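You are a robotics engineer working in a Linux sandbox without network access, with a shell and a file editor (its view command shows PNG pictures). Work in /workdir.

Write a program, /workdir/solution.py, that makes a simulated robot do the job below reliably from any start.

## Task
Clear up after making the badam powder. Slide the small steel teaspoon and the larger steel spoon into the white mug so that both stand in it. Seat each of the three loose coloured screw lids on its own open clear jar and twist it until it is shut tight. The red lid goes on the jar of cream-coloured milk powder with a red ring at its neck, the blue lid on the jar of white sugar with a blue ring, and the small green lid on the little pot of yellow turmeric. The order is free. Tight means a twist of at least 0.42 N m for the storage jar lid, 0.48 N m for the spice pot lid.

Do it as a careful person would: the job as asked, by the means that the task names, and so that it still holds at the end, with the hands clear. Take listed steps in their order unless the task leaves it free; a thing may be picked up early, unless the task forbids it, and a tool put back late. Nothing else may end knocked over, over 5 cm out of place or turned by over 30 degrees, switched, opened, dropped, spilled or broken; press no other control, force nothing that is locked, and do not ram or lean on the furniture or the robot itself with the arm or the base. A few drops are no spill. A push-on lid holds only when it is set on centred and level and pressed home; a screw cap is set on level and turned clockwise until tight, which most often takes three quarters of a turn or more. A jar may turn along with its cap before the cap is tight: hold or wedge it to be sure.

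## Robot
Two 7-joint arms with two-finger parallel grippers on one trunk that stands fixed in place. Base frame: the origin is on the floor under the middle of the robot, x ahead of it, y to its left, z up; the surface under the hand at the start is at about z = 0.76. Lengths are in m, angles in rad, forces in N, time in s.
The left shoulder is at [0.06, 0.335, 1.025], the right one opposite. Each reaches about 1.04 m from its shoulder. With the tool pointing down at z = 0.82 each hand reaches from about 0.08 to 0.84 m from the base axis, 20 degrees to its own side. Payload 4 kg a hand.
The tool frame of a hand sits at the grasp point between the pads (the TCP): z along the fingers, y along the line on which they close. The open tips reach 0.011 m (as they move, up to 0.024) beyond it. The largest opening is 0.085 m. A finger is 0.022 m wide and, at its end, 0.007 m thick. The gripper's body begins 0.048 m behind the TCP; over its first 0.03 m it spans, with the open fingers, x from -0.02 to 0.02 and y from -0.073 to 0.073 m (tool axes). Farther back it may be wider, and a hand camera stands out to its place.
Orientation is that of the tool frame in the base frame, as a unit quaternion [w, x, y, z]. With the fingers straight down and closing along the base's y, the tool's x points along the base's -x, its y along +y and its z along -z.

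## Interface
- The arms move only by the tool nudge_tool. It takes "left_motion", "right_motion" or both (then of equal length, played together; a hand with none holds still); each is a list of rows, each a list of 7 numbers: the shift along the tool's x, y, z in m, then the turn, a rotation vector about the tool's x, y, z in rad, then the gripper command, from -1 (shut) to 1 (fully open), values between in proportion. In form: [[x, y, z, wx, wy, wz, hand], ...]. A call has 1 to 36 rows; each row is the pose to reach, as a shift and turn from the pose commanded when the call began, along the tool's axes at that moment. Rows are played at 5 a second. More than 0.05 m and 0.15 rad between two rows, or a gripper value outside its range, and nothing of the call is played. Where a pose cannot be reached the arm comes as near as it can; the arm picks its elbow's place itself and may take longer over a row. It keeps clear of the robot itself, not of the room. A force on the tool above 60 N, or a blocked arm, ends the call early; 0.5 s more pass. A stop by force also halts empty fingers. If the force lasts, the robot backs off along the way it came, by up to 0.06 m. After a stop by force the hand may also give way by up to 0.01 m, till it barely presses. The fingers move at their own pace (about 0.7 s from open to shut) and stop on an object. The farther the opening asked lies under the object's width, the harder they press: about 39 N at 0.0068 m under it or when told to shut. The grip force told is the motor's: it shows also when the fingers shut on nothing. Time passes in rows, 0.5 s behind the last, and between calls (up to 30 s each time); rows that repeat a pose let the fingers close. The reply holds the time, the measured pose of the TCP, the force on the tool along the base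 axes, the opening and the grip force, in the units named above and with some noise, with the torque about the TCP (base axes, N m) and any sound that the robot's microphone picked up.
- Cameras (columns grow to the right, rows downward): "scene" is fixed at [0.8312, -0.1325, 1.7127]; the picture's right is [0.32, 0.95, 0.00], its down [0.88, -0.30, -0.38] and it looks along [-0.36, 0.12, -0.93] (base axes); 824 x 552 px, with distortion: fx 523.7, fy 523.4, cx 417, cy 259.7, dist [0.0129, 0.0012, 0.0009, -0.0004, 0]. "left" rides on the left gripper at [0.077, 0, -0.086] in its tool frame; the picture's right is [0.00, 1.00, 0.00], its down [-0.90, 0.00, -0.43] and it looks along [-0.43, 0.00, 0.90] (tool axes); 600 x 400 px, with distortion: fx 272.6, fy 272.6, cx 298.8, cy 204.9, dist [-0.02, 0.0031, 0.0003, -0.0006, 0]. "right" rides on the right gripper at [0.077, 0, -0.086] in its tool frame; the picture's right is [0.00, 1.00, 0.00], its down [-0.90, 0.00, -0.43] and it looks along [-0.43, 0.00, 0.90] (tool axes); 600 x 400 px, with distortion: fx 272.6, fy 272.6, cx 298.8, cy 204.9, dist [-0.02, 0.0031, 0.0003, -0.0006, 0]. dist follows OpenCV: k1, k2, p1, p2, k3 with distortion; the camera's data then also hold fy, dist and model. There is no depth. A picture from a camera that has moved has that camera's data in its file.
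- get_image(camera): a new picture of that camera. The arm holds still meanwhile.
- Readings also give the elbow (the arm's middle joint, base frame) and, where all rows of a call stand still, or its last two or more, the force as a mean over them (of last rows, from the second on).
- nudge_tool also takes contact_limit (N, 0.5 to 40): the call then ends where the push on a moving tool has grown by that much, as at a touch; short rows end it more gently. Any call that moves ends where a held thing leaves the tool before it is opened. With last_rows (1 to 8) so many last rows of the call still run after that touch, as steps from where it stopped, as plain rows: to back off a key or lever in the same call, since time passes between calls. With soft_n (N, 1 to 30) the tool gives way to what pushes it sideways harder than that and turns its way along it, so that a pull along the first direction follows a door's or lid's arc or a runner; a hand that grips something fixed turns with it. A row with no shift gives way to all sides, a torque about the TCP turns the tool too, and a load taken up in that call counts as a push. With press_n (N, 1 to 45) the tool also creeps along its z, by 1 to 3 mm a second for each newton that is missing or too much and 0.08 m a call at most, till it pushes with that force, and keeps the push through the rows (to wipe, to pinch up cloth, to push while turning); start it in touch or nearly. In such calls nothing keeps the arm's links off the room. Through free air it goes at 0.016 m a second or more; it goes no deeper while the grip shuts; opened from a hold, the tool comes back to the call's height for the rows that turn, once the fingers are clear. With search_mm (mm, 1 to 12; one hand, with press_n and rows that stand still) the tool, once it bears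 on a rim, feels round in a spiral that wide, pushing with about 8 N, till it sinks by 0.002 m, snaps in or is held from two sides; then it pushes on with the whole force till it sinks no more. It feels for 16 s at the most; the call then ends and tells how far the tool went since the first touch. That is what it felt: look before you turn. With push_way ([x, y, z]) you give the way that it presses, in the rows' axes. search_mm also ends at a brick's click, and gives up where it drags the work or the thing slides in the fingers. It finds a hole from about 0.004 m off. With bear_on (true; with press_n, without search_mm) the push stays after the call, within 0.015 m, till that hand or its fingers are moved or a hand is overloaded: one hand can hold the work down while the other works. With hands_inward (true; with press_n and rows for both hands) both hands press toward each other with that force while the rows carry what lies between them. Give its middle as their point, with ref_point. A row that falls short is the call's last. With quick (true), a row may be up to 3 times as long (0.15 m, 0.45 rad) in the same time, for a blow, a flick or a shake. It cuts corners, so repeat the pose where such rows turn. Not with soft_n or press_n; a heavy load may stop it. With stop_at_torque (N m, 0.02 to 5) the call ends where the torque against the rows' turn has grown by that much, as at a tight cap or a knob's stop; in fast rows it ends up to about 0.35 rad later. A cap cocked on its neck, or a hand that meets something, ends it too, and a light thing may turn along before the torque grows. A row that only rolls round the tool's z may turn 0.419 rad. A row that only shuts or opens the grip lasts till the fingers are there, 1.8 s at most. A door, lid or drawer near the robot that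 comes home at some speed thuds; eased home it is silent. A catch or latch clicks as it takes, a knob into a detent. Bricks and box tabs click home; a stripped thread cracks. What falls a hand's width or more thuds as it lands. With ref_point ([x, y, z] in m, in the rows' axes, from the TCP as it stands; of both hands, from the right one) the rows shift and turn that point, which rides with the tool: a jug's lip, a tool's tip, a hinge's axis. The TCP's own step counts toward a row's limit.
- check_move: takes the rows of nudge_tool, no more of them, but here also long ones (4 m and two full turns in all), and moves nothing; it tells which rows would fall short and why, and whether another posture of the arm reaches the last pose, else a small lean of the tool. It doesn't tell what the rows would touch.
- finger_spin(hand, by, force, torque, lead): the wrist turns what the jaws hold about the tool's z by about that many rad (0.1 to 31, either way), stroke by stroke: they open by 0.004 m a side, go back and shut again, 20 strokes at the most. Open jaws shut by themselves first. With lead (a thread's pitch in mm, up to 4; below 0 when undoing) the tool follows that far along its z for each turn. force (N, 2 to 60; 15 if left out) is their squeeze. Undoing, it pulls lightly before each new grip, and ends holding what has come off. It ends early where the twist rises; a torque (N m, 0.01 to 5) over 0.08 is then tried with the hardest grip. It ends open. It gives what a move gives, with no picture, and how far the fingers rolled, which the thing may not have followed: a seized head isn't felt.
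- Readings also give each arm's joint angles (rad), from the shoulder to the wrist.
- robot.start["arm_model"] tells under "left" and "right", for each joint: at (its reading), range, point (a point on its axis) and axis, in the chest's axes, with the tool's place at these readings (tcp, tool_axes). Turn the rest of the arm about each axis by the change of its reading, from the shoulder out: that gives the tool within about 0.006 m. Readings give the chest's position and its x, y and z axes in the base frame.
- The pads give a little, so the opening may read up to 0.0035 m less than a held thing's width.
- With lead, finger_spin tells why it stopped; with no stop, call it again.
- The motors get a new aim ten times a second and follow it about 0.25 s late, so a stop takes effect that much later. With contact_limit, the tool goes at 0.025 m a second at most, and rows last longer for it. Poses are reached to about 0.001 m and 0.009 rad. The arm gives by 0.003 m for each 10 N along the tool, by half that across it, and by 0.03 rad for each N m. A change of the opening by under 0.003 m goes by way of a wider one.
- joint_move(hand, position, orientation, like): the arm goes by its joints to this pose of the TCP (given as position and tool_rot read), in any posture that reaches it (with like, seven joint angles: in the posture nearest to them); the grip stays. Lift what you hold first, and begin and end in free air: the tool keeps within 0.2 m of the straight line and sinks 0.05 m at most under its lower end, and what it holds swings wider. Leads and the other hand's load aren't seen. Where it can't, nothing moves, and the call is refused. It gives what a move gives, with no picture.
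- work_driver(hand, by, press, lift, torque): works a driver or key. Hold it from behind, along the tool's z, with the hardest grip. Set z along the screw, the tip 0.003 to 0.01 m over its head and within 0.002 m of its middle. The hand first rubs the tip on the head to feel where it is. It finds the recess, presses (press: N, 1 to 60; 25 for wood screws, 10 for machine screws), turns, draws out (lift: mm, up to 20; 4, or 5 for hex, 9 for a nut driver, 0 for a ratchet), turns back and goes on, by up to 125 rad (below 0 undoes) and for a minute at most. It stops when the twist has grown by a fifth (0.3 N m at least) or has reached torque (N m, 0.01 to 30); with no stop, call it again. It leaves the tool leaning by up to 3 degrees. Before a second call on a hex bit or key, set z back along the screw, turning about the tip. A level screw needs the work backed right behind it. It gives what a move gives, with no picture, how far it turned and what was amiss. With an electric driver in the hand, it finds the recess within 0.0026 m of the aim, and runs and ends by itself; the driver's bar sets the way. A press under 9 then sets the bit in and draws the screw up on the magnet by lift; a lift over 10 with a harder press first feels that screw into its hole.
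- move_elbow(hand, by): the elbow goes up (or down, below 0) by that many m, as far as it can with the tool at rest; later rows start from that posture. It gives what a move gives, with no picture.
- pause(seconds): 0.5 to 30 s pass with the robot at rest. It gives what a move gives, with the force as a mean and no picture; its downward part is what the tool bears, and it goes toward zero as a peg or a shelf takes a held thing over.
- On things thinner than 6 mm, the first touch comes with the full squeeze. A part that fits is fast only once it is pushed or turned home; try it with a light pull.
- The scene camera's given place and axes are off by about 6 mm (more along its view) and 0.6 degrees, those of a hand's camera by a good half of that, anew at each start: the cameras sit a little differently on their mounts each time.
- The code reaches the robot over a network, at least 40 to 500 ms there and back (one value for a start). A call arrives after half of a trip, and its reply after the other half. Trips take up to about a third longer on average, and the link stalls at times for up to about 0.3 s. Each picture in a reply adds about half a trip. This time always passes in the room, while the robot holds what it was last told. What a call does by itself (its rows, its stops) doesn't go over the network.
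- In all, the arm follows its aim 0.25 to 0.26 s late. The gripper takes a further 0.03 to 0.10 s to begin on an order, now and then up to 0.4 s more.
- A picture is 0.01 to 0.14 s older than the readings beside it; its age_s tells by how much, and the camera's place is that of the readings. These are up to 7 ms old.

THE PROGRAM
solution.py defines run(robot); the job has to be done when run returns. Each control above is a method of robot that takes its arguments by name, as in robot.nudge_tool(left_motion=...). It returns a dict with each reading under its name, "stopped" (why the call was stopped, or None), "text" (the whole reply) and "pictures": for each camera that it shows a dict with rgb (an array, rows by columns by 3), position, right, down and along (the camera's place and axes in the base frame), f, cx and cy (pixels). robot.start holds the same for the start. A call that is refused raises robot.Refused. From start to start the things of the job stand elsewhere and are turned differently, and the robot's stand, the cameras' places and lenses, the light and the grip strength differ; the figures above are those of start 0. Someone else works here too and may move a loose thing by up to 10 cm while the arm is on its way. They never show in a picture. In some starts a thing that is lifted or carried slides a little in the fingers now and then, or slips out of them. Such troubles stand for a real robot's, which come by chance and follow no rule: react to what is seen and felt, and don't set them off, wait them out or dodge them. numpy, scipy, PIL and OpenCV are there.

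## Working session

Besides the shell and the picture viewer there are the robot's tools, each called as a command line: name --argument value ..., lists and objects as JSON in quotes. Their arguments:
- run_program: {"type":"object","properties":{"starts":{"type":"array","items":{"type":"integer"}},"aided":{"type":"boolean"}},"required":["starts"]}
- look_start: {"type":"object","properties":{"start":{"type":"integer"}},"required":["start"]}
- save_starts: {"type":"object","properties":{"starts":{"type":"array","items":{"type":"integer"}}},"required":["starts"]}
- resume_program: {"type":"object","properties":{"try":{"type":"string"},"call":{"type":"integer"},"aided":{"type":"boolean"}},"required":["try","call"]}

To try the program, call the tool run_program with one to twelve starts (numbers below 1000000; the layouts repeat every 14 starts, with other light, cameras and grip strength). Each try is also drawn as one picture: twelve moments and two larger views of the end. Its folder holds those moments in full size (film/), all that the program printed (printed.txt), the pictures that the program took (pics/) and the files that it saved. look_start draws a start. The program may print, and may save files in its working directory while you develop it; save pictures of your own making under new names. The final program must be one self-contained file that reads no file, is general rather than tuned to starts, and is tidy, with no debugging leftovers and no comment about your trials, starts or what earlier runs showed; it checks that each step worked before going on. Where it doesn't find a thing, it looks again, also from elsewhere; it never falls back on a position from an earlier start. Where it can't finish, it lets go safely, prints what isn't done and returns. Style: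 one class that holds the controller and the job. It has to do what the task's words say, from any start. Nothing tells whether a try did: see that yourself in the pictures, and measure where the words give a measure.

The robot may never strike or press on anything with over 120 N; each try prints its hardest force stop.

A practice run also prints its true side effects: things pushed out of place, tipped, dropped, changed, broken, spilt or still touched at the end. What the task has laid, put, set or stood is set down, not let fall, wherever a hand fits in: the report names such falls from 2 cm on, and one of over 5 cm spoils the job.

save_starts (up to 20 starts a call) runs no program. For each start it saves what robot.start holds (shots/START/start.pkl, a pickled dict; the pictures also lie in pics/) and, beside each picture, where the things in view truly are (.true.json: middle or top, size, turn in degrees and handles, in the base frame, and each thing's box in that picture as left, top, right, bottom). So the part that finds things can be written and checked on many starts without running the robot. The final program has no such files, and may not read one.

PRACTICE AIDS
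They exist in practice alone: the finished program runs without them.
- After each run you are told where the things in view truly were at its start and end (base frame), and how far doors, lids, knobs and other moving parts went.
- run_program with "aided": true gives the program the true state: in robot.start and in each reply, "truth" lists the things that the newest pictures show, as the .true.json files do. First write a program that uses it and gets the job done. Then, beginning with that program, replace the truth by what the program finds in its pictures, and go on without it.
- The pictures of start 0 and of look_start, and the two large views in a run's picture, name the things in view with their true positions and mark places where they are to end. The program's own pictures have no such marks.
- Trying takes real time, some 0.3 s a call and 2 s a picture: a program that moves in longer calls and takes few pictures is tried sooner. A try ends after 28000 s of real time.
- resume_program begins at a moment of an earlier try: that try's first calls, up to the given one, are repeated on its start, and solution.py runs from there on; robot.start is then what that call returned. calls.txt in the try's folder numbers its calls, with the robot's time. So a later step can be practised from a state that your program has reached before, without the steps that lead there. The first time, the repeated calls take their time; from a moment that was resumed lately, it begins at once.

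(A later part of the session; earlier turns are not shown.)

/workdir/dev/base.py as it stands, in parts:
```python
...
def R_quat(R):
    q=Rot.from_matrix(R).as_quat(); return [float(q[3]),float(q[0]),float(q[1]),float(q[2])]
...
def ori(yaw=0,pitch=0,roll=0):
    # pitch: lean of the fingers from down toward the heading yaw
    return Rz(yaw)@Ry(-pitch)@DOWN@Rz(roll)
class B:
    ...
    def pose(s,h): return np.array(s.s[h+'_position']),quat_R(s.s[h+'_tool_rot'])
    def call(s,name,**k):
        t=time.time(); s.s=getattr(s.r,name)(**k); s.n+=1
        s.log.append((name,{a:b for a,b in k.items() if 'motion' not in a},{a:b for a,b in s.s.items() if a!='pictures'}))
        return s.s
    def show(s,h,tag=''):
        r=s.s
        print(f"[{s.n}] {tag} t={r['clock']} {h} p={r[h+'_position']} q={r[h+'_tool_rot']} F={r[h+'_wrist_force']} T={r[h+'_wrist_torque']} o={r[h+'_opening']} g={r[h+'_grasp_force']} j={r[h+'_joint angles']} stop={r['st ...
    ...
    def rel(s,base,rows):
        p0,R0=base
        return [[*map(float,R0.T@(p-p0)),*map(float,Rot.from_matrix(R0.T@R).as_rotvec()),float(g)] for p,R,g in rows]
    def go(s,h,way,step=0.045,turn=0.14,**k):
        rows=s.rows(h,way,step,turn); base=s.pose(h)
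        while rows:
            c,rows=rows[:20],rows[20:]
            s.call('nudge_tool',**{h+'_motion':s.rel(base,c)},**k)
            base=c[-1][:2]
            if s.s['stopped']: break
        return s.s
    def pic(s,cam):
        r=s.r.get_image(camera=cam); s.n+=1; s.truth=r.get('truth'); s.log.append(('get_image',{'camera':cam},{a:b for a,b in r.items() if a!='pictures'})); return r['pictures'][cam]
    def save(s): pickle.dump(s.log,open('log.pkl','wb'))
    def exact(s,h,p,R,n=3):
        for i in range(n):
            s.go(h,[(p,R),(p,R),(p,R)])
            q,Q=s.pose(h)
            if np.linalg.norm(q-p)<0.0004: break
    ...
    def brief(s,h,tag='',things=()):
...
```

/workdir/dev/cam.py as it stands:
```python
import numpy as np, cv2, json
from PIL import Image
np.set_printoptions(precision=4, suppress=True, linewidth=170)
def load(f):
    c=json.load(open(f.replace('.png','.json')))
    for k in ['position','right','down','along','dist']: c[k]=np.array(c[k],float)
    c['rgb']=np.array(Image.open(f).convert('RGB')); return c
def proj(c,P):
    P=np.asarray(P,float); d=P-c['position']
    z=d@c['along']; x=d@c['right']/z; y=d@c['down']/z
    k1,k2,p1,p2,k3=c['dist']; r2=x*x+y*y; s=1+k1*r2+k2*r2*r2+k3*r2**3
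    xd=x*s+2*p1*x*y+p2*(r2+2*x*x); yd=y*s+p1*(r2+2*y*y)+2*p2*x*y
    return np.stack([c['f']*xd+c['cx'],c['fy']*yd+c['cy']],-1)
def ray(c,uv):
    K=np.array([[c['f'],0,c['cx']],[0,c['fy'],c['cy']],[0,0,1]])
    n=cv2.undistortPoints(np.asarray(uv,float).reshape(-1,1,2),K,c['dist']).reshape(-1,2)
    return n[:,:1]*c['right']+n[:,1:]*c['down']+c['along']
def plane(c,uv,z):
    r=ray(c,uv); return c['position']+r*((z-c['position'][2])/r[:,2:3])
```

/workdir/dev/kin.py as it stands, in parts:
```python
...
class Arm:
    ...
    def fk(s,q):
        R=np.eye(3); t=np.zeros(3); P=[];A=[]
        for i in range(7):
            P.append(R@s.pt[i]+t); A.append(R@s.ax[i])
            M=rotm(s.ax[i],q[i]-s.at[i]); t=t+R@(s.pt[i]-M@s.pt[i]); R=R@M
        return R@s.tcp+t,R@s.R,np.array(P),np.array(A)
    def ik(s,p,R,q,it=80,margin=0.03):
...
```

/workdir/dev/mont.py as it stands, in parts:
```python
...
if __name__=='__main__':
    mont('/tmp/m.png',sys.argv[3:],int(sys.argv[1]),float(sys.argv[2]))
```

run_program --starts '[3]' --aided true

```text
start 3: the program ran to its end; ended at 27 s after 20 calls; force stops 0; side effects: none; picture: runs/006_start3/film.png
truly, at the start (base frame, m): teaspoon middle [0.378, 0.178, 0.767], turned -135.0 degrees; mug top [0.862, 0.039, 0.767], turned 120.0 degrees; spoon middle [0.356, 0.368, 0.769], turned -87.0 degrees; storage jar middle [0.62, 0.0, 0.821], turned -90.0 degrees; storage jar middle [0.63, 0.2, 0.821], turned -90.0 degrees; spice pot middle [0.586, -0.149, 0.804], turned -52.0 degrees; storage jar lid middle [0.48, 0.3, 0.767], turned -90.0 degrees; storage jar lid middle [0.45, -0.12, 0.767], turned -90.0 degrees; spice pot lid middle [0.5, -0.27, 0.767], turned -90.0 degrees; big grinder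 jar lid middle [0.671, -0.346, 0.78], turned -70.0 degrees
truly, at the end (base frame, m): teaspoon middle [0.378, 0.178, 0.767], turned -135.0 degrees; mug top [0.862, 0.039, 0.767], turned 120.0 degrees; spoon middle [0.356, 0.368, 0.769], turned -87.0 degrees; storage jar middle [0.62, 0.0, 0.821], turned -90.0 degrees; storage jar middle [0.63, 0.2, 0.821], turned -90.0 degrees; spice pot middle [0.586, -0.149, 0.804], turned -52.0 degrees; storage jar lid middle [0.45, -0.12, 0.767], turned -90.0 degrees; spice pot lid middle [0.5, -0.27, 0.767], turned -90.0 degrees; big grinder jar lid middle [0.671, -0.346, 0.78], turned -70.0 degrees; storage jar lid middle [0.48, 0.3, 0.767], turned -90.0 degrees; mug middle [0.853, 0.054, 0.807], turned 120.0 degrees; big grinder jar middle [0.92, -0.177, 0.833], turned -90.0 degrees; mixer speed dial middle [0.812, -0.456, 0.832], turned to 0.0 degrees (shut 0.0, open 120.0); dial middle [0.67, -0.525, 0.808], turned to 0.0 degrees (shut 0.0, open 355.0); kitchen timer middle [0.67, -0.525, 0.777], turned -100.0 degrees
truly, parts that move: mixer speed dial turns from 0 (shut) to 120 (open) degrees: 0 at the start, 0 to 0 on the way, 0 at the end; dial turns from 0 (shut) to 355 (open) degrees: 0 at the start, 0 to 0 on the way, 0 at the end
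[4]  t=10.4 left p=[0.5494, 0.06, 1.0304] q=[0.548, 0.447, -0.447, 0.548] F=[-1.0, -0.1, -0.2] T=[0.01, 0.0, 0.01] o=0.0854 g=0.1 j=[-0.674, 1.998, -1.909, 1.669, 0.515, 0.71, 1.272] stop=None
[5]  t=12.0 right p=[0.5495, -0.1499, 0.9806] q=[0.0, 0.0, 1.0, 0.0] F=[-1.3, -0.7, 0.0] T=[-0.01, -0.04, -0.01] o=0.0854 g=0.1 j=[0.026, 0.627, -0.59, 1.3, 0.344, 1.314, 2.529] stop=None
[8]  t=15.9 right p=[0.5507, -0.1496, 0.9801] q=[0.0, 0.706, 0.708, 0.0] F=[0.4, -0.4, 0.8] T=[-0.03, 0.04, -0.01] o=0.0854 g=0.1 j=[0.222, 0.571, -0.223, 1.307, 0.126, 1.278, 1.127] stop=None
[10]  t=17.6 right p=[0.5504, -0.1505, 0.9809] q=[0.0, 0.706, 0.708, 0.0] F=[0.2, 0.8, -0.8] T=[0.01, 0.02, 0.0] o=0.0511 g=0.0 j=[0.22, 0.569, -0.223, 1.307, 0.126, 1.278, 1.129] stop=None
[13]  t=19.3 right p=[0.5493, -0.1493, 0.9795] q=[0.0, 0.71, 0.705, 0.0] F=[0.1, 0.9, 0.5] T=[0.0, 0.0, 0.02] o=0.0002 g=20.1 j=[0.223, 0.569, -0.222, 1.312, 0.124, 1.274, 1.117] stop=None
[16]  t=23.2 right p=[0.5504, -0.1502, 0.98] q=[0.001, 1.0, 0.003, 0.002] F=[-0.3, 0.2, 0.1] T=[0.0, 0.0, -0.01] o=0.0002 g=20.1 j=[0.429, 0.553, 0.134, 1.323, -0.072, 1.269, -0.286] stop=None
[18]  t=27.1 right p=[0.5499, -0.1498, 0.98] q=[0.001, -0.705, 0.709, 0.001] F=[0.0, 0.5, -0.1] T=[0.0, -0.05, -0.01] o=0.0845 g=0.0 j=[0.653, 0.583, 0.531, 1.332, -0.297, 1.302, -1.691] stop=None
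```

```bash
cd /workdir; ls runs/006*/pics/*.png
```

```text
runs/006_start3/pics/000_left.png
runs/006_start3/pics/000_right.png
runs/006_start3/pics/000_scene.png
runs/006_start3/pics/007_left.png
runs/006_start3/pics/008_right.png
runs/006_start3/pics/011_left.png
runs/006_start3/pics/014_left.png
runs/006_start3/pics/015_right.png
runs/006_start3/pics/017_left.png
runs/006_start3/pics/018_right.png
runs/006_start3/pics/021_left.png
runs/006_start3/pics/023_left.png
runs/006_start3/pics/024_scene.png
```

```bash
cd /workdir; cat > /tmp/a.py <<'E'
import sys; sys.path.insert(0,'dev')
from cam import *
outs=[]
for n in ['007','011','014','017','021','023']:
    c=load(f'runs/006_start3/pics/{n}_left.png')
    s=2200
    xs=np.arange(0.12,-0.12,-1/s); zs=np.arange(0.27,-0.04,-1/s)
    X,Z=np.meshgrid(xs,zs); P=np.stack([X+0.55,np.full_like(X,-0.15),Z+0.98],-1)
    uv=proj(c,P).astype(np.float32)
    im=cv2.remap(c['rgb'],uv[...,0],uv[...,1],cv2.INTER_CUBIC)
    im=(255*(im/255.)**0.7).astype(np.uint8)
    for z in np.arange(-0.02,0.27,0.02):
        r=int((0.27-z)*s); cv2.line(im,(0,r),(15,r),(255,0,0),1); cv2.putText(im,'%d'%round(z*1000),(16,r+4),0,0.4,(255,0,0))
        for x in np.arange(-0.1,0.101,0.02): cv2.circle(im,(int((0.12-x)*s),r),1,(255,0,0) if abs(x)>1e-6 else (0,255,0),-1)
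    outs.append(im)
print(c['position'])
Image.fromarray(np.vstack([np.hstack(outs[:3]),np.hstack(outs[3:])])).save('/tmp/m.png')
E
python3 /tmp/a.py
```

```text
[0.5496 0.1594 1.0882]
```

View /tmp/m.png

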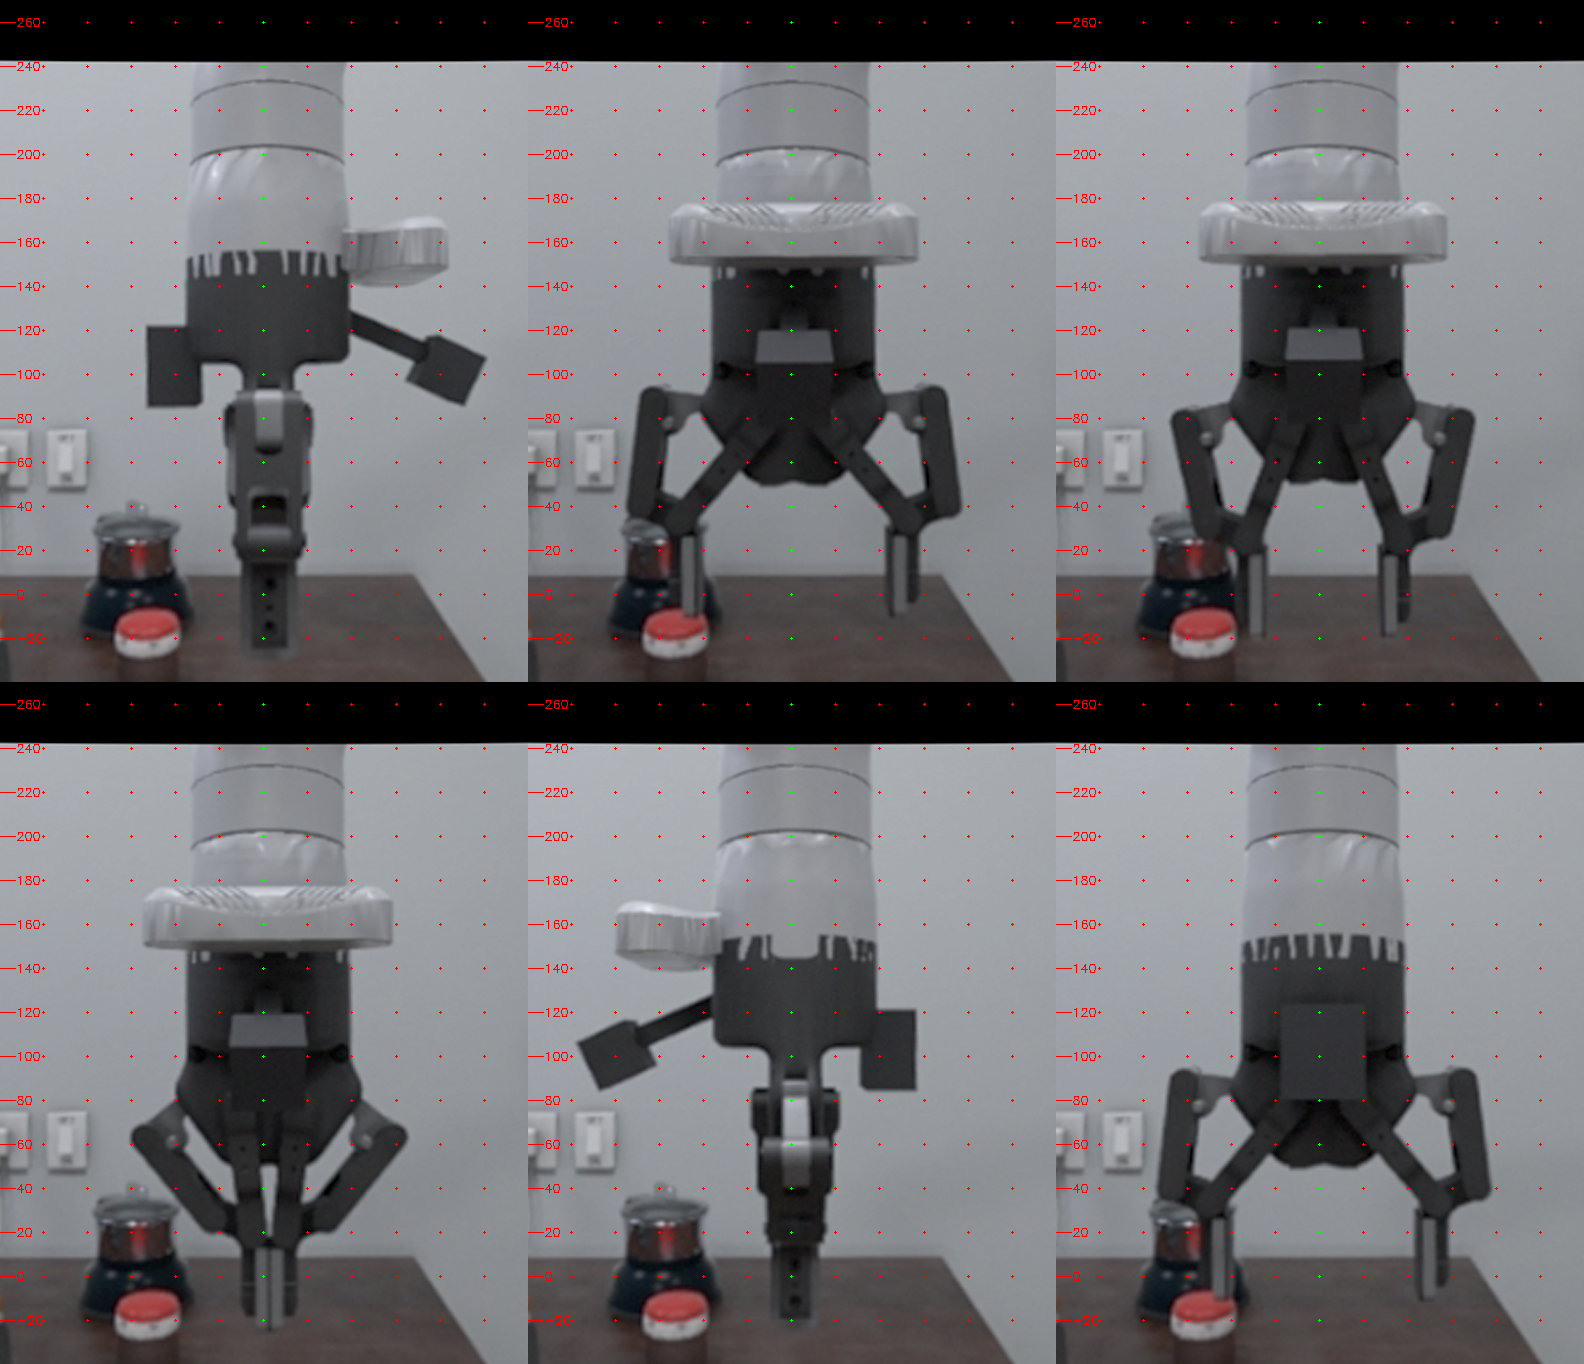

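```bash
cd /workdir; cat >> dev/base.py <<'E'
    def arms(s):
        if not hasattr(s,'A'): s.A={h:Arm(s.r.start['arm_model'][h],np.array(s.r.start['chest position'])) for h in ['left','right']}
        return s.A
    def jm(s,h,p,R,seed):
        q,ok=s.arms()[h].ik(np.array(p),R,seed)
        s.call('joint_move',hand=h,position=list(map(float,p)),orientation=R_quat(R),like=list(map(float,q)))
        print('jm',h,ok,q.round(2),s.s[h+'_joint angles'],s.s['clock'],s.s[h+'_position'],s.s['stopped'])
E
cat > dev/e4.py <<'E'
def run(robot):
    b=B(robot); h='right'; o='left'
    L=np.array([0.45,-0.12]); J=np.array([0.62,0.0])
    th=[('storage jar lid',J+[-0.08,-0.06]),('storage jar',J)]
    hd=-0.45; u=np.array([np.cos(hd),np.sin(hd)]); RH=ori(hd,np.pi/2-0.1,np.pi)
    b.jm(o,[*(J-0.13*u),0.95],RH,[0.5,1.2,0,2.1,0,-1.8,0])
    b.go(o,[([*(J-0.10*u),0.835],RH)]); b.show(o)
    b.go(h,[([*L,0.80],ori(0.3))])
    b.exact(h,np.array([*L,0.795]),ori(0.3))
    b.pic('scene')
    b.go(h,[([*L,0.773],None)],contact_limit=5)
    b.go(h,[(None,None,-1)]); b.brief(h,'shut',th)
    b.go(h,[([*L,0.91],None),([*J,0.91],ori(0.3))])
    b.exact(h,np.array([*J,0.90]),ori(0.3)); b.brief(h,'exact',th)
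    b.go(h,[([*J,0.87],None)],contact_limit=4); b.brief(h,'touch',th); print(b.s['stopped'])
    b.go(h,[(None,None)]*3,press_n=6); b.brief(h,'press',th)
    b.exact(o,np.array([*(J-0.045*u),0.835]),RH); b.brief(o,'pre',th)
    b.pic(o)
    b.go(o,[([*(J-0.015*u),0.835],RH)],contact_limit=3); b.brief(o,'touch',th); print((b.pose(o)[0][:2]-J)@u)
    b.go(o,[(None,None,-1)]); b.go(o,[(None,None)]*3); b.brief(o,'pinch',th); b.brief(h,'',th)
    b.pic(o); b.pic('scene')
    for i in range(16):
        st=0.1 if i<8 else 0.05
        rows=[[0,0,0,0,0,st*k,-1] for k in (1,2,3,4,5,5,5)]
        b.call('nudge_tool',right_motion=rows,press_n=5,stop_at_torque=0.6); b.brief(h,'turn',th); print('      hold',b.s['left_wrist_force'],b.s['left_wrist_torque'],b.s['left_opening'],b.s['left_grasp_force'])
        if b.s['stopped'] or b.s['right_joint angles'][6]<-2.7: break
    print(b.s['text'])
    b.pic(o); b.pic('scene')
    b.save()
E
cat dev/kin.py dev/base.py dev/e4.py > solution.py
```

```text
(no output)
```

run_program --starts '[3]' --aided true

```text
start 3: the program crashed; ended at 0 s after 1 calls; force stops 0; side effects: none; picture: runs/007_start3/film.png
truly, at the start (base frame, m): teaspoon middle [0.378, 0.178, 0.767], turned -135.0 degrees; mug top [0.862, 0.039, 0.767], turned 120.0 degrees; spoon middle [0.356, 0.368, 0.769], turned -87.0 degrees; storage jar middle [0.62, 0.0, 0.821], turned -90.0 degrees; storage jar middle [0.63, 0.2, 0.821], turned -90.0 degrees; spice pot middle [0.586, -0.149, 0.804], turned -52.0 degrees; storage jar lid middle [0.48, 0.3, 0.767], turned -90.0 degrees; storage jar lid middle [0.45, -0.12, 0.767], turned -90.0 degrees; spice pot lid middle [0.5, -0.27, 0.767], turned -90.0 degrees; big grinder jar lid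 middle [0.671, -0.346, 0.78], turned -70.0 degrees
truly, at the end (base frame, m): teaspoon middle [0.378, 0.178, 0.767], turned -135.0 degrees; mug top [0.862, 0.039, 0.767], turned 120.0 degrees; spoon middle [0.356, 0.368, 0.769], turned -87.0 degrees; storage jar middle [0.62, 0.0, 0.821], turned -90.0 degrees; storage jar middle [0.63, 0.2, 0.821], turned -90.0 degrees; spice pot middle [0.586, -0.149, 0.804], turned -52.0 degrees; storage jar lid middle [0.48, 0.3, 0.767], turned -90.0 degrees; storage jar lid middle [0.45, -0.12, 0.767], turned -90.0 degrees; spice pot lid middle [0.5, -0.27, 0.767], turned -90.0 degrees; big grinder jar lid middle [0.671, -0.346, 0.78], turned -70.0 degrees
Traceback (most recent call last):
  File "solution.py", line 114, in run
    b.jm(o,[*(J-0.13*u),0.95],RH,[0.5,1.2,0,2.1,0,-1.8,0])
    ~~~~^^^^^^^^^^^^^^^^^^^^^^^^^^^^^^^^^^^^^^^^^^^^^^^^^^
  File "solution.py", line 107, in jm
    s.call('joint_move',hand=h,position=list(map(float,p)),orientation=R_quat(R),like=list(map(float,q)))
    ~~~~~~^^^^^^^^^^^^^^^^^^^^^^^^^^^^^^^^^^^^^^^^^^^^^^^^^^^^^^^^^^^^^^^^^^^^^^^^^^^^^^^^^^^^^^^^^^^^^^^
  File "solution.py", line 49, in call
    t=time.time(); s.s=getattr(s.r,name)(**k); s.n+=1
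                       ~~~~~~~~~~~~~~~~~^^^^^
Refused: it found no way there; nothing moved
```

```bash
cd /workdir; cat runs/007*/printed.txt | head -34 | cut -c1-300
```

```text
Traceback (most recent call last):
  File "solution.py", line 114, in run
    b.jm(o,[*(J-0.13*u),0.95],RH,[0.5,1.2,0,2.1,0,-1.8,0])
    ~~~~^^^^^^^^^^^^^^^^^^^^^^^^^^^^^^^^^^^^^^^^^^^^^^^^^^
  File "solution.py", line 107, in jm
    s.call('joint_move',hand=h,position=list(map(float,p)),orientation=R_quat(R),like=list(map(float,q)))
    ~~~~~~^^^^^^^^^^^^^^^^^^^^^^^^^^^^^^^^^^^^^^^^^^^^^^^^^^^^^^^^^^^^^^^^^^^^^^^^^^^^^^^^^^^^^^^^^^^^^^^
  File "solution.py", line 49, in call
    t=time.time(); s.s=getattr(s.r,name)(**k); s.n+=1
                       ~~~~~~~~~~~~~~~~~^^^^^
Refused: it found no way there; nothing moved
```

```bash
cd /workdir; cat > dev/e5.py <<'E'
def run(robot):
    b=B(robot); o='left'; A=b.arms()[o]
    b.go('right',[([0.40,-0.45,1.05],ori())])
    def jq(q):
        q=np.array(q,float); p,R,_,_=A.fk(q); t=b.s['clock']
        try:
            b.call('joint_move',hand=o,position=list(map(float,p)),orientation=R_quat(R),like=list(map(float,q)))
            print('jq',q.round(2),(np.array(b.s[o+'_joint angles'])-q).round(3),round(b.s['clock']-t,1),np.array(b.s[o+'_position'])-p,b.s['stopped'])
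        except robot.Refused as e: print('refused',q.round(2),p,e)
    def ik(p,R,seed):
        q,ok=A.ik(np.array(p),R,seed); 
        if not ok: print('no ik')
        return q
    hd=-0.45
    jq(ik([0.5,0.12,1.0],ori(hd,0,np.pi),[0.45,0.5,0,1.4,0,1.2,0]))
    jq(ik([0.5,0.12,1.0],ori(hd,0.7,np.pi),[0.45,0.5,0,2.0,0,0.1,0]))
    jq(ik([0.55,0.1,0.97],ori(hd,1.47,np.pi),[0.45,0.8,0,2.3,0,-1.5,0]))
    jq(ik([0.5,0.12,1.0],ori(hd,0,np.pi),[0.45,0.5,0,1.4,0,1.2,0]))
    jq(ik([0.55,0.1,0.97],ori(hd,1.47,np.pi),[0.45,0.8,0,2.3,0,-1.5,0]))
    jq(ik([0.55,0.1,0.97],ori(hd,1.47,np.pi),[0.0,0.9,-0.5,2.3,0,-1.5,0]))
    jq(ik([0.5,0.12,1.0],ori(hd,0,np.pi),[0.45,0.5,0,1.4,0,1.2,0]))
    def path(way):
        rows=b.rows(o,way); base=b.pose(o)
        for i in range(0,len(rows),2):
            c=rows[i:i+2]; b.call('nudge_tool',left_motion=b.rel(base,c)); base=c[-1][:2]
        print(b.s['clock'],b.s['left_joint angles'],b.s['left_elbow'],b.s['left_position'],b.s['stopped'])
    path([([0.55,0.1,0.97],ori(hd,1.47,np.pi))])
    path([([0.75,0.1,1.0],ori(-0.3,1.2,np.pi))])
    path([([0.55,-0.1,1.0],ori(-0.7,1.4,np.pi))])
    path([([0.5,0.2,1.0],ori(0,0,np.pi))])
    path([([0.5,0.2,1.0],ori(-2,0,np.pi))])
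    path([([0.5,0.2,1.0],ori(0,0,np.pi))])
    path([([0.5,0.2,1.0],ori(2,0,np.pi))])
    path([([0.35,0.4,0.9],ori(0,0,np.pi))])
    for by in (0.05,-0.1,0.2):
        b.call('move_elbow',hand=o,by=by); print(b.s['clock'],b.s['left_joint angles'],b.s['left_elbow'],b.s['left_position'],b.s['stopped'])
    r=robot.check_move(left_motion=b.rel(b.pose(o),[(np.array([0.9,0.3,0.9]),ori(0,0,np.pi),1)])); print(r)
    r=robot.check_move(left_motion=b.rel(b.pose(o),[(np.array([0.4,-0.3,0.95]),ori(-1,1,np.pi),1)])); print(r['text'])
    b.save()
E
cat dev/kin.py dev/base.py dev/e5.py > solution.py
```

```text
(no output)
```

run_program --starts '[3]' --aided true

```text
start 3: the program ran to its end; ended at 105 s after 61 calls; force stops 0; side effects: none; picture: runs/008_start3/film.png
truly, at the start (base frame, m): teaspoon middle [0.378, 0.178, 0.767], turned -135.0 degrees; mug top [0.862, 0.039, 0.767], turned 120.0 degrees; spoon middle [0.356, 0.368, 0.769], turned -87.0 degrees; storage jar middle [0.62, 0.0, 0.821], turned -90.0 degrees; storage jar middle [0.63, 0.2, 0.821], turned -90.0 degrees; spice pot middle [0.586, -0.149, 0.804], turned -52.0 degrees; storage jar lid middle [0.48, 0.3, 0.767], turned -90.0 degrees; storage jar lid middle [0.45, -0.12, 0.767], turned -90.0 degrees; spice pot lid middle [0.5, -0.27, 0.767], turned -90.0 degrees; big grinder jar lid middle [0.671, -0.346, 0.78], turned -70.0 degrees
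truly, at the end (base frame, m): teaspoon middle [0.378, 0.178, 0.767], turned -135.0 degrees; mug top [0.862, 0.039, 0.767], turned 120.0 degrees; spoon middle [0.356, 0.368, 0.769], turned -87.0 degrees; storage jar middle [0.62, 0.0, 0.821], turned -90.0 degrees; storage jar middle [0.63, 0.2, 0.821], turned -90.0 degrees; spice pot middle [0.586, -0.149, 0.804], turned -52.0 degrees; storage jar lid middle [0.48, 0.3, 0.767], turned -90.0 degrees; spice pot lid middle [0.5, -0.27, 0.767], turned -90.0 degrees; dial middle [0.67, -0.525, 0.808], turned to 0.0 degrees (shut 0.0, open 355.0); kitchen timer middle [0.67, -0.525, 0.777], turned -100.0 degrees; kitchen scale tare button middle [0.634, 0.645, 0.779], slid to -0.0 (shut 0.0, open 0.002); big grinder jar lid middle [0.671, -0.346, 0.78], turned -70.0 degrees; small grinder jar lid middle [0.72, -0.694, 0.884], turned -55.0 degrees; storage jar lid middle [0.45, -0.12, 0.767], turned -90.0 degrees
truly, parts that move: dial turns from 0 (shut) to 355 (open) degrees: 0 at the start, 0 to 0 on the way, 0 at the end; kitchen scale tare button slides from 0 (shut) to 2 (open) mm: -0 at the start, -0 to -0 on the way, -0 at the end
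nt 7 at its end (1 is at the shoulder); short by 0.131 m and 0.0 rad; no clear posture reaches the last pose from here)', 'left hand would fall short': 'row 1 (row 1: joint 7 at its end (1 is at the shoulder); short by 0.131 m and 0.0 rad; no clear posture reaches the last pose from here)', 'truth': [{'name': 'teaspoon', 'centre': [0.378, 0.178, 0.767], 'size': [0.14, 0.029, 0.014], 'yaw': -135.0, 'tilt': 0, 'foot_top_z': [0.76, 0.774], 'handles': [[0.392, 0.192, 0.767]]}, {'name': 'mug', 'top': [0.862, 0.039, 0.767], 'size': [0.051, 0.051], 'yaw': 120.0}, {'name': 'spoon', 'centre': [0.356, 0.368, 0.769], 'size': [0.189, 0.039, 0.018], 'yaw': -87.0, 'tilt': 0, 'foot_top_z': [0.76, 0.778], 'handles': [[0.354, 0.394, 0.768]]}, {'name': 'storage jar', 'centre': [0.62, 0.0, 0.821], 'size': [0.09, 0.09, 0.123], 'yaw': -90.0, 'tilt': 0, 'foot_top_z': [0.76, 0.883]}, {'name': 'storage jar', 'centre': [0.63, 0.2, 0.821], 'size': [0.09, 0.09, 0.123], 'yaw': -90.0, 'tilt': 0, 'foot_top_z': [0.76, 0.883]}, {'name': 'spice pot', 'centre': [0.586, -0.149, 0.804], 'size': [0.056, 0.056, 0.088], 'yaw': -52.0, 'tilt': 0, 'foot_top_z': [0.76, 0.848]}, {'name': 'storage jar lid', 'centre': [0.48, 0.3, 0.767], 'size': [0.082, 0.081, 0.015], 'yaw': -90.0, 'tilt': 0, 'foot_top_z': [0.76, 0.775]}, {'name': 'spice pot lid', 'centre': [0.5, -0.27, 0.767], 'size': [0.05, 0.05, 0.015], 'yaw': -90.0, 'tilt': 0, 'foot_top_z': [0.76, 0.775]}, {'name': 'dial', 'centre': [0.67, -0.525, 0.808], 'moves': 'turns', 'axis': [0.0, 0.0, -1.0], 'pivot': [0.67, -0.525, 0.799], 'now': 0.0, 'shut_open': [0.0, 355.0]}, {'name': 'kitchen timer', 'centre': [0.67, -0.525, 0.777], 'size': [0.062, 0.062, 0.034], 'yaw': -100.0, 'tilt': 0, 'foot_top_z': [0.76, 0.794]}, {'name': 'kitchen scale tare button', 'centre': [0.634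, 0.645, 0.779], 'handles': [[0.634, 0.645, 0.781]], 'moves': 'slides', 'axis': [0.0, 0.0, -1.0], 'now': -0.0, 'shut_open': [0.0, 0.002]}, {'name': 'big grinder jar lid', 'centre': [0.671, -0.346, 0.78], 'size': [0.17, 0.136, 0.04], 'yaw': -70.0, 'tilt': 0, 'foot_top_z': [0.76, 0.8], 'handles': [[0.665, -0.33, 0.789]]}, {'name': 'small grinder jar lid', 'centre': [0.72, -0.694, 0.884], 'size': [0.145, 0.111, 0.04], 'yaw': -55.0, 'tilt': 0, 'foot_top_z': [0.864, 0.904], 'handles': [[0.71, -0.68, 0.893]]}, {'name': 'storage jar lid', 'centre': [0.45, -0.12, 0.767], 'size': [0.082, 0.081, 0.015], 'yaw': -90.0, 'tilt': 0, 'foot_top_z': [0.76, 0.775]}], 'pictures': {}}
every row is in reach
```

```bash
cd /workdir; cat runs/008*/printed.txt | head -20 | cut -c1-700
```

```text
jq [0.44 0.46 0.   1.41 0.   1.27 0.01] [-0.007  0.002 -0.014 -0.003  0.007  0.002 -0.012] 7.2 [-0.0001 -0.0001  0.0002] None
jq [ 0.4   0.12 -0.04  2.16 -0.01  0.16  0.02] [-0.006 -0.001 -0.005 -0.002 -0.003  0.006  0.001] 4.0 [-0.0005  0.0001  0.0002] None
no ik
jq [-0.39  1.72 -1.51  2.5   0.05 -1.67  1.64] [-0.    -0.079  0.067 -0.002 -0.005  0.009 -0.105] 6.1 [ 0.0003 -0.0002  0.0002] None
jq [0.44 0.46 0.   1.41 0.   1.27 0.01] [-0.014  0.002 -0.016 -0.001  0.003  0.    -0.004] 9.2 [ 0.0001 -0.0002 -0.0002] None
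no ik
jq [-0.39  1.72 -1.51  2.5   0.05 -1.67  1.64] [-0.    -0.079  0.076  0.     0.005  0.005 -0.104] 9.3 [-0.0002 -0.     -0.0002] None
no ik
jq [-0.39  1.72 -1.51  2.5   0.05 -1.67  1.64] [-0.    -0.079  0.076  0.     0.005  0.003 -0.104] 0.7 [ 0.     -0.     -0.0002] None
jq [0.44 0.46 0.   1.41 0.   1.27 0.01] [-0.017  0.    -0.024  0.     0.009 -0.002 -0.005] 9.3 [ 0.     -0.0002  0.0003] None
59.2 [-0.377, 1.621, -1.408, 2.531, 0.056, -1.707, 1.503] [0.4481, 0.4947, 1.0105] [0.5505, 0.1002, 0.9697] None
61.9 [-0.387, 1.381, -1.616, 1.833, -0.6, -1.175, 1.737] [0.4368, 0.4976, 1.1096] [0.749, 0.0988, 1.0021] None
66.3 [-0.058, 1.489, -1.548, 2.161, -0.218, -1.396, 1.531] [0.477, 0.3668, 1.0636] [0.5527, -0.1007, 0.9992] None
72.8 [-0.41, 1.045, -1.754, 1.492, -2.091, -1.763, 1.96] [0.3855, 0.4856, 1.2405] [0.4998, 0.1987, 0.9993] None
80.0 [-0.321, 1.265, -2.054, 1.513, -1.883, -2.044, 3.067] [0.4344, 0.4685, 1.159] [0.4958, 0.1995, 0.9974] None
84.8 [-0.422, 0.986, -1.682, 1.494, -2.14, -1.707, 1.993] [0.3729, 0.4844, 1.2614] [0.5003, 0.2007, 1.0005] None
92.3 [-0.398, 0.705, -1.25, 1.487, -2.475, -1.428, 0.271] [0.3039, 0.4421, 1.3481] [0.5004, 0.2001, 0.9995] None
99.9 [-1.136, 1.154, -1.888, 2.159, -2.089, -1.583, 2.051] [0.2113, 0.6785, 1.2042] [0.3501, 0.4016, 0.9009] None
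101.1 [-1.18, 1.025, -1.782, 2.157, -2.138, -1.436, 2.147] [0.1872, 0.6654, 1.2477] [0.3502, 0.4014, 0.9011] None
102.6 [-1.068, 1.286, -2.004, 2.161, -2.056, -1.752, 1.944] [0.2386, 0.688, 1.149] [0.3502, 0.4013, 0.9009] None
```

```bash
cd /workdir; cat > /tmp/a.py <<'E'
import sys,pickle; sys.path.insert(0,'dev')
from kin import *; from base import *
st=pickle.load(open('shots/3/start.pkl','rb'))
A=Arm(st['arm_model']['left'],np.array(st['chest position']))
log=pickle.load(open('runs/008_start3/log.pkl','rb'))
prev=None
for n,k,r in log[7:]:
    q=np.array(r['left_joint angles'])
    if prev is not None and n=='nudge_tool':
        p0,R0,_,_=A.fk(prev); p1,R1,_,_=A.fk(q); qq=prev.copy()
        rv=Rot.from_matrix(R0.T@R1).as_rotvec()
        for t in np.linspace(0,1,9)[1:]:
            qq,ok=A.ik(p0+(p1-p0)*t,R0@Rot.from_rotvec(rv*t).as_matrix(),qq,margin=0)
        x,Q,P,Ax=A.fk(q); J=np.vstack([np.cross(Ax,x-P).T,Ax.T]); nv=np.linalg.svd(J)[2][-1]; nv*=np.sign(nv[2])
        print(q.round(2),'null err %.3f'%((q-qq)@nv),'mid pull %.2f'%((A.lim.mean(1)-q)@nv),'start pull %.2f'%((A.at-q)@nv),'step %.2f'%np.linalg.norm(q-prev),'dt %.1f'%(r['clock']-t0))
    prev=q;t0=r['clock']
E
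python3 /tmp/a.py
```

```text
[ 0.41  0.32 -0.03  1.68  0.01  0.87  0.  ] null err -0.003 mid pull -0.19 start pull -1.36 step 0.51 dt 1.0
[ 0.4   0.22 -0.04  1.96  0.01  0.43  0.  ] null err -0.003 mid pull -0.19 start pull -1.10 step 0.53 dt 1.1
[ 0.39  0.21 -0.05  2.21  0.   -0.08  0.02] null err -0.016 mid pull -0.06 start pull -1.59 step 0.57 dt 1.1
[ 0.37  0.35 -0.06  2.42  0.01 -0.7   0.02] null err -0.004 mid pull -0.17 start pull -2.34 step 0.67 dt 1.2
[-0.28  1.02 -1.07  2.53 -0.2  -1.49  0.85] null err -0.471 mid pull 1.88 start pull -0.63 step 1.81 dt 3.9
[-0.38  1.62 -1.41  2.53  0.06 -1.71  1.5 ] null err 0.138 mid pull 2.59 start pull -0.23 step 1.01 dt 2.5
[-0.44  1.5  -1.55  2.29 -0.24 -1.45  1.53] null err -0.003 mid pull 2.84 start pull 0.45 step 0.50 dt 1.0
[-0.42  1.42 -1.61  2.   -0.48 -1.26  1.65] null err -0.005 mid pull 2.91 start pull 0.83 step 0.46 dt 0.9
[-0.39  1.38 -1.62  1.83 -0.6  -1.18  1.74] null err -0.004 mid pull 2.88 start pull 0.93 step 0.24 dt 0.8
[-0.33  1.41 -1.61  1.97 -0.49 -1.24  1.65] null err 0.003 mid pull 2.91 start pull 0.84 step 0.22 dt 1.0
[-0.23  1.44 -1.59  2.08 -0.37 -1.31  1.58] null err 0.001 mid pull 2.88 start pull 0.66 step 0.21 dt 1.0
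[-0.13  1.48 -1.56  2.14 -0.26 -1.37  1.54] null err 0.004 mid pull 2.83 start pull 0.44 step 0.19 dt 1.7
[-0.06  1.49 -1.55  2.16 -0.22 -1.4   1.53] null err 0.002 mid pull 2.80 start pull 0.34 step 0.09 dt 0.7
[-0.12  1.39 -1.74  2.18 -0.67 -1.49  1.56] null err -0.056 mid pull 2.96 start pull 1.35 step 0.51 dt 1.0
[-0.18  1.32 -1.92  2.1  -1.08 -1.58  1.62] null err -0.052 mid pull 2.73 start pull 1.96 step 0.47 dt 1.8
[-0.24  1.27 -2.02  1.97 -1.39 -1.66  1.68] null err -0.002 mid pull 2.31 start pull 2.09 step 0.38 dt 0.9
[-0.31  1.2  -2.01  1.78 -1.68 -1.72  1.76] null err 0.099 mid pull 1.76 start pull 1.83 step 0.37 dt 1.0
[-0.39  1.1  -1.87  1.59 -1.96 -1.74  1.88] null err 0.245 mid pull 1.07 start pull 1.18 step 0.41 dt 1.0
[-0.41  1.04 -1.75  1.49 -2.09 -1.76  1.96] null err 0.146 mid pull 0.75 start pull 0.77 step 0.22 dt 0.8
[-0.41  1.04 -1.74  1.49 -2.1  -1.76  2.24] null err 0.102 mid pull 0.64 start pull 0.65 step 0.28 dt 0.9
[-0.41  1.07 -1.78  1.5  -2.07 -1.79  2.48] null err 0.009 mid pull 0.67 start pull 0.71 step 0.25 dt 1.0
[-0.4   1.11 -1.83  1.5  -2.04 -1.83  2.72] null err -0.009 mid pull 0.74 start pull 0.79 step 0.26 dt 0.9
[-0.39  1.13 -1.86  1.5  -2.01 -1.87  2.97] null err 0.014 mid pull 0.77 start pull 0.83 step 0.25 dt 1.0
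[-0.32  1.26 -2.05  1.5  -1.88 -2.05  3.06] null err -0.004 mid pull 1.27 start pull 1.36 step 0.34 dt 1.2
[-0.32  1.26 -2.05  1.51 -1.88 -2.05  3.06] null err -0.004 mid pull 1.26 start pull 1.37 step 0.01 dt 0.7
[-0.32  1.26 -2.05  1.51 -1.88 -2.05  3.06] null err -0.002 mid pull 1.27 start pull 1.38 step 0.01 dt 0.8
[-0.32  1.26 -2.05  1.51 -1.88 -2.04  3.07] null err 0.003 mid pull 1.26 start pull 1.38 step 0.01 dt 0.7
[-0.37  1.16 -1.92  1.51 -1.97 -1.91  2.87] null err 0.186 mid pull 0.94 start pull 1.04 step 0.31 dt 1.0
[-0.4   1.09 -1.82  1.5  -2.04 -1.82  2.68] null err 0.106 mid pull 0.73 start pull 0.78 step 0.26 dt 1.0
[-0.41  1.06 -1.77  1.5  -2.08 -1.78  2.45] null err 0.010 mid pull 0.66 start pull 0.69 step 0.24 dt 0.9
[-0.41  1.03 -1.73  1.49 -2.1  -1.75  2.22] null err -0.010 mid pull 0.62 start pull 0.64 step 0.24 dt 1.0
[-0.42  0.99 -1.68  1.49 -2.14 -1.71  1.99] null err 0.011 mid pull 0.57 start pull 0.55 step 0.24 dt 0.9
[-0.43  0.96 -1.64  1.49 -2.17 -1.67  1.75] null err -0.014 mid pull 0.53 start pull 0.49 step 0.25 dt 1.0
[-0.43  0.92 -1.58  1.49 -2.22 -1.63  1.52] null err 0.009 mid pull 0.47 start pull 0.38 step 0.25 dt 1.0
[-0.43  0.87 -1.52  1.49 -2.26 -1.59  1.29] null err 0.008 mid pull 0.42 start pull 0.28 step 0.25 dt 0.9
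[-0.43  0.84 -1.48  1.49 -2.3  -1.56  1.05] null err -0.019 mid pull 0.40 start pull 0.22 step 0.25 dt 1.0
[-0.42  0.8  -1.41  1.49 -2.35 -1.52  0.83] null err 0.007 mid pull 0.36 start pull 0.11 step 0.25 dt 0.9
[-0.41  0.76 -1.35  1.48 -2.4  -1.48  0.61] null err 0.007 mid pull 0.32 start pull 0.00 step 0.24 dt 1.0
[-0.4   0.72 -1.28  1.49 -2.45 -1.44  0.38] null err 0.005 mid pull 0.28 start pull -0.10 step 0.25 dt 0.9
[-0.4   0.7  -1.25  1.49 -2.48 -1.43  0.27] null err 0.003 mid pull 0.26 start pull -0.15 step 0.12 dt 0.8
[-0.52  0.73 -1.36  1.6  -2.42 -1.41  0.49] null err -0.027 mid pull 0.33 start pull 0.13 step 0.31 dt 1.0
[-0.64  0.76 -1.46  1.71 -2.37 -1.39  0.73] null err 0.006 mid pull 0.36 start pull 0.37 step 0.31 dt 0.9
[-0.74  0.81 -1.55  1.81 -2.32 -1.4   0.96] null err 0.009 mid pull 0.41 start pull 0.61 step 0.29 dt 1.1
[-0.84  0.87 -1.63  1.9  -2.26 -1.41  1.19] null err 0.008 mid pull 0.48 start pull 0.87 step 0.30 dt 0.9
[-0.93  0.95 -1.72  1.98 -2.2  -1.45  1.42] null err -0.013 mid pull 0.61 start pull 1.16 step 0.29 dt 1.0
[-1.01  1.02 -1.79  2.06 -2.15 -1.49  1.66] null err 0.011 mid pull 0.73 start pull 1.40 step 0.29 dt 1.0
[-1.09  1.11 -1.86  2.13 -2.11 -1.55  1.91] null err -0.011 mid pull 0.90 start pull 1.67 step 0.31 dt 0.9
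[-1.14  1.15 -1.89  2.16 -2.09 -1.58  2.05] null err 0.009 mid pull 0.96 start pull 1.77 step 0.16 dt 0.8
```

```bash
cd /workdir; python3 - <<'E'
s=open('dev/e4.py').read()
s=s.replace("b.jm(o,[*(J-0.13*u),0.95],RH,[0.5,1.2,0,2.1,0,-1.8,0])","b.jm(o,[0.5,0.12,1.0],ori(hd,0,np.pi),[0.45,0.5,0,1.4,0,1.2,0]); b.go(o,[([*(J-0.09*u),0.92],ori(hd,0.9,np.pi))])")
s=s.replace("(J-0.10*u)","(J-0.075*u)")
open('dev/e4.py','w').write(s)
E
cat dev/kin.py dev/base.py dev/e4.py > solution.py
```

```text
(no output)
```

run_program --starts '[3]' --aided true

```text
start 3: the program ran to its end; ended at 64 s after 40 calls; force stops 0; side effects: milk powder jar is still touched; milk powder jar/cap is still touched; picture: runs/009_start3/film.png
truly, at the start (base frame, m): teaspoon middle [0.378, 0.178, 0.767], turned -135.0 degrees; mug top [0.862, 0.039, 0.767], turned 120.0 degrees; spoon middle [0.356, 0.368, 0.769], turned -87.0 degrees; storage jar middle [0.62, 0.0, 0.821], turned -90.0 degrees; storage jar middle [0.63, 0.2, 0.821], turned -90.0 degrees; spice pot middle [0.586, -0.149, 0.804], turned -52.0 degrees; storage jar lid middle [0.48, 0.3, 0.767], turned -90.0 degrees; storage jar lid middle [0.45, -0.12, 0.767], turned -90.0 degrees; spice pot lid middle [0.5, -0.27, 0.767], turned -90.0 degrees; big grinder jar lid middle [0.671, -0.346, 0.78], turned -70.0 degrees
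truly, at the end (base frame, m): teaspoon middle [0.378, 0.178, 0.767], turned -135.0 degrees; mug top [0.862, 0.039, 0.767], turned 120.0 degrees; spoon middle [0.356, 0.368, 0.769], turned -87.0 degrees; storage jar middle [0.632, -0.011, 0.822], turned -113.0 degrees; storage jar middle [0.63, 0.2, 0.821], turned -90.0 degrees; spice pot middle [0.586, -0.149, 0.804], turned -52.0 degrees; storage jar lid middle [0.631, -0.011, 0.88], turned -23.0 degrees; mug middle [0.853, 0.054, 0.807], turned 120.0 degrees; spice pot lid middle [0.5, -0.27, 0.767], turned -90.0 degrees; storage jar lid middle [0.48, 0.3, 0.767], turned -90.0 degrees; big grinder jar middle [0.92, -0.177, 0.833], turned -90.0 degrees; big grinder jar lid middle [0.671, -0.346, 0.78], turned -70.0 degrees
79] y41.0 t0 | [0.622, 0.0, 0.822] y-90.0 t0
      hold [1.5, 0.2, 0.2] [-0.04, -0.02, -0.11] 0.0858 22.3
[34] turn t=54.0 p=[0.6213, -0.0004, 0.885] yaw=134 F=[-0.8, -0.4, 3.9] T=[-0.13, 0.04, 0.03] o=0.0807 g=24.9 j7=-1.234 | [0.621, -0.001, 0.879] y26.0 t0 | [0.622, -0.001, 0.822] y-90.0 t0
      hold [-0.1, 0.7, -0.4] [-0.06, 0.09, -0.06] 0.0858 22.9
[35] turn t=57.2 p=[0.6211, -0.0005, 0.8849] yaw=120 F=[-0.5, 0.1, 2.9] T=[-0.2, 0.18, 0.42] o=0.0807 g=24.0 j7=-1.45 | [0.621, -0.001, 0.879] y13.0 t0 | [0.621, -0.001, 0.822] y-91.0 t0
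      hold [1.1, 0.9, 0.8] [0.09, -0.1, -0.47] 0.0858 22.8
[36] turn t=59.5 p=[0.6221, -0.0018, 0.8848] yaw=106 F=[0.4, -2.2, 5.2] T=[-0.2, 0.27, 0.75] o=0.0807 g=24.5 j7=-1.672 | [0.622, -0.002, 0.879] y-1.0 t0 | [0.622, -0.002, 0.822] y-94.0 t0
      hold [-1.1, 2.0, 0.3] [-0.07, 0.03, -0.72] 0.0848 22.0
[37] turn t=62.0 p=[0.6261, -0.0033, 0.8847] yaw=91 F=[5.4, -2.3, 5.0] T=[-0.11, 0.11, 0.21] o=0.0801 g=22.4 j7=-1.916 | [0.626, -0.006, 0.879] y-12.0 t0 | [0.626, -0.006, 0.822] y-102.0 t0
      hold [-7.4, 2.0, 0.5] [-0.02, -0.05, -0.24] 0.0807 23.8
[38] turn t=64.3 p=[0.6315, -0.0084, 0.8852] yaw=79 F=[2.2, 0.0, 0.8] T=[0.0, 0.04, 0.26] o=0.0801 g=22.5 j7=-2.098 | [0.631, -0.011, 0.88] y-23.0 t1 | [0.632, -0.011, 0.822] y-113.0 t1 STOP stopped in row 5 (right hand): the torque grew by the amount asked; the commanded pose is now the measured one {'stopped in row 5 (right hand)': 'the torque grew by the amount asked; the commanded pose is now the measured one'}
      hold [-2.5, 1.1, -0.6] [0.0, -0.02, -0.29] 0.0731 20.6
clock: 64.3
left_position: [0.5974, 0.0074, 0.8337]
left_tool_rot: [0.162, 0.72, -0.175, 0.651]
left_wrist_force: [-2.5, 1.1, -0.6]
left_wrist_torque: [0.0, -0.02, -0.29]
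left_opening: 0.0731
left_grasp_force: 20.6
left_joint angles: [0.967, 1.288, 0.463, 2.176, -0.267, -1.616, -0.513]
left_elbow: [0.2943, -0.0024, 1.1366]
right_position: [0.6315, -0.0084, 0.8852]
right_tool_rot: [0.01, -0.638, 0.77, -0.011]
right_wrist_force: [2.2, 0.0, 0.8]
right_wrist_torque: [0.0, 0.04, 0.26]
right_opening: 0.0801
right_grasp_force: 22.5
right_joint angles: [0.684, 0.97, 0.45, 0.867, -0.361, 1.342, -2.098]
right_elbow: [0.3354, -0.1136, 1.2621]
right joints allow a turn about the tool's z of: [1.047, -5.585]
chest position: [0.0, -0.0, 1.0247]
chest axes: [[1.0, 0.0, 0.0], [0.0, 1.0, 0.0], [0.0, 0.0, 1.0]]
stopped in row 5 (right hand): the torque grew by the amount asked; the commanded pose is now the measured one
```

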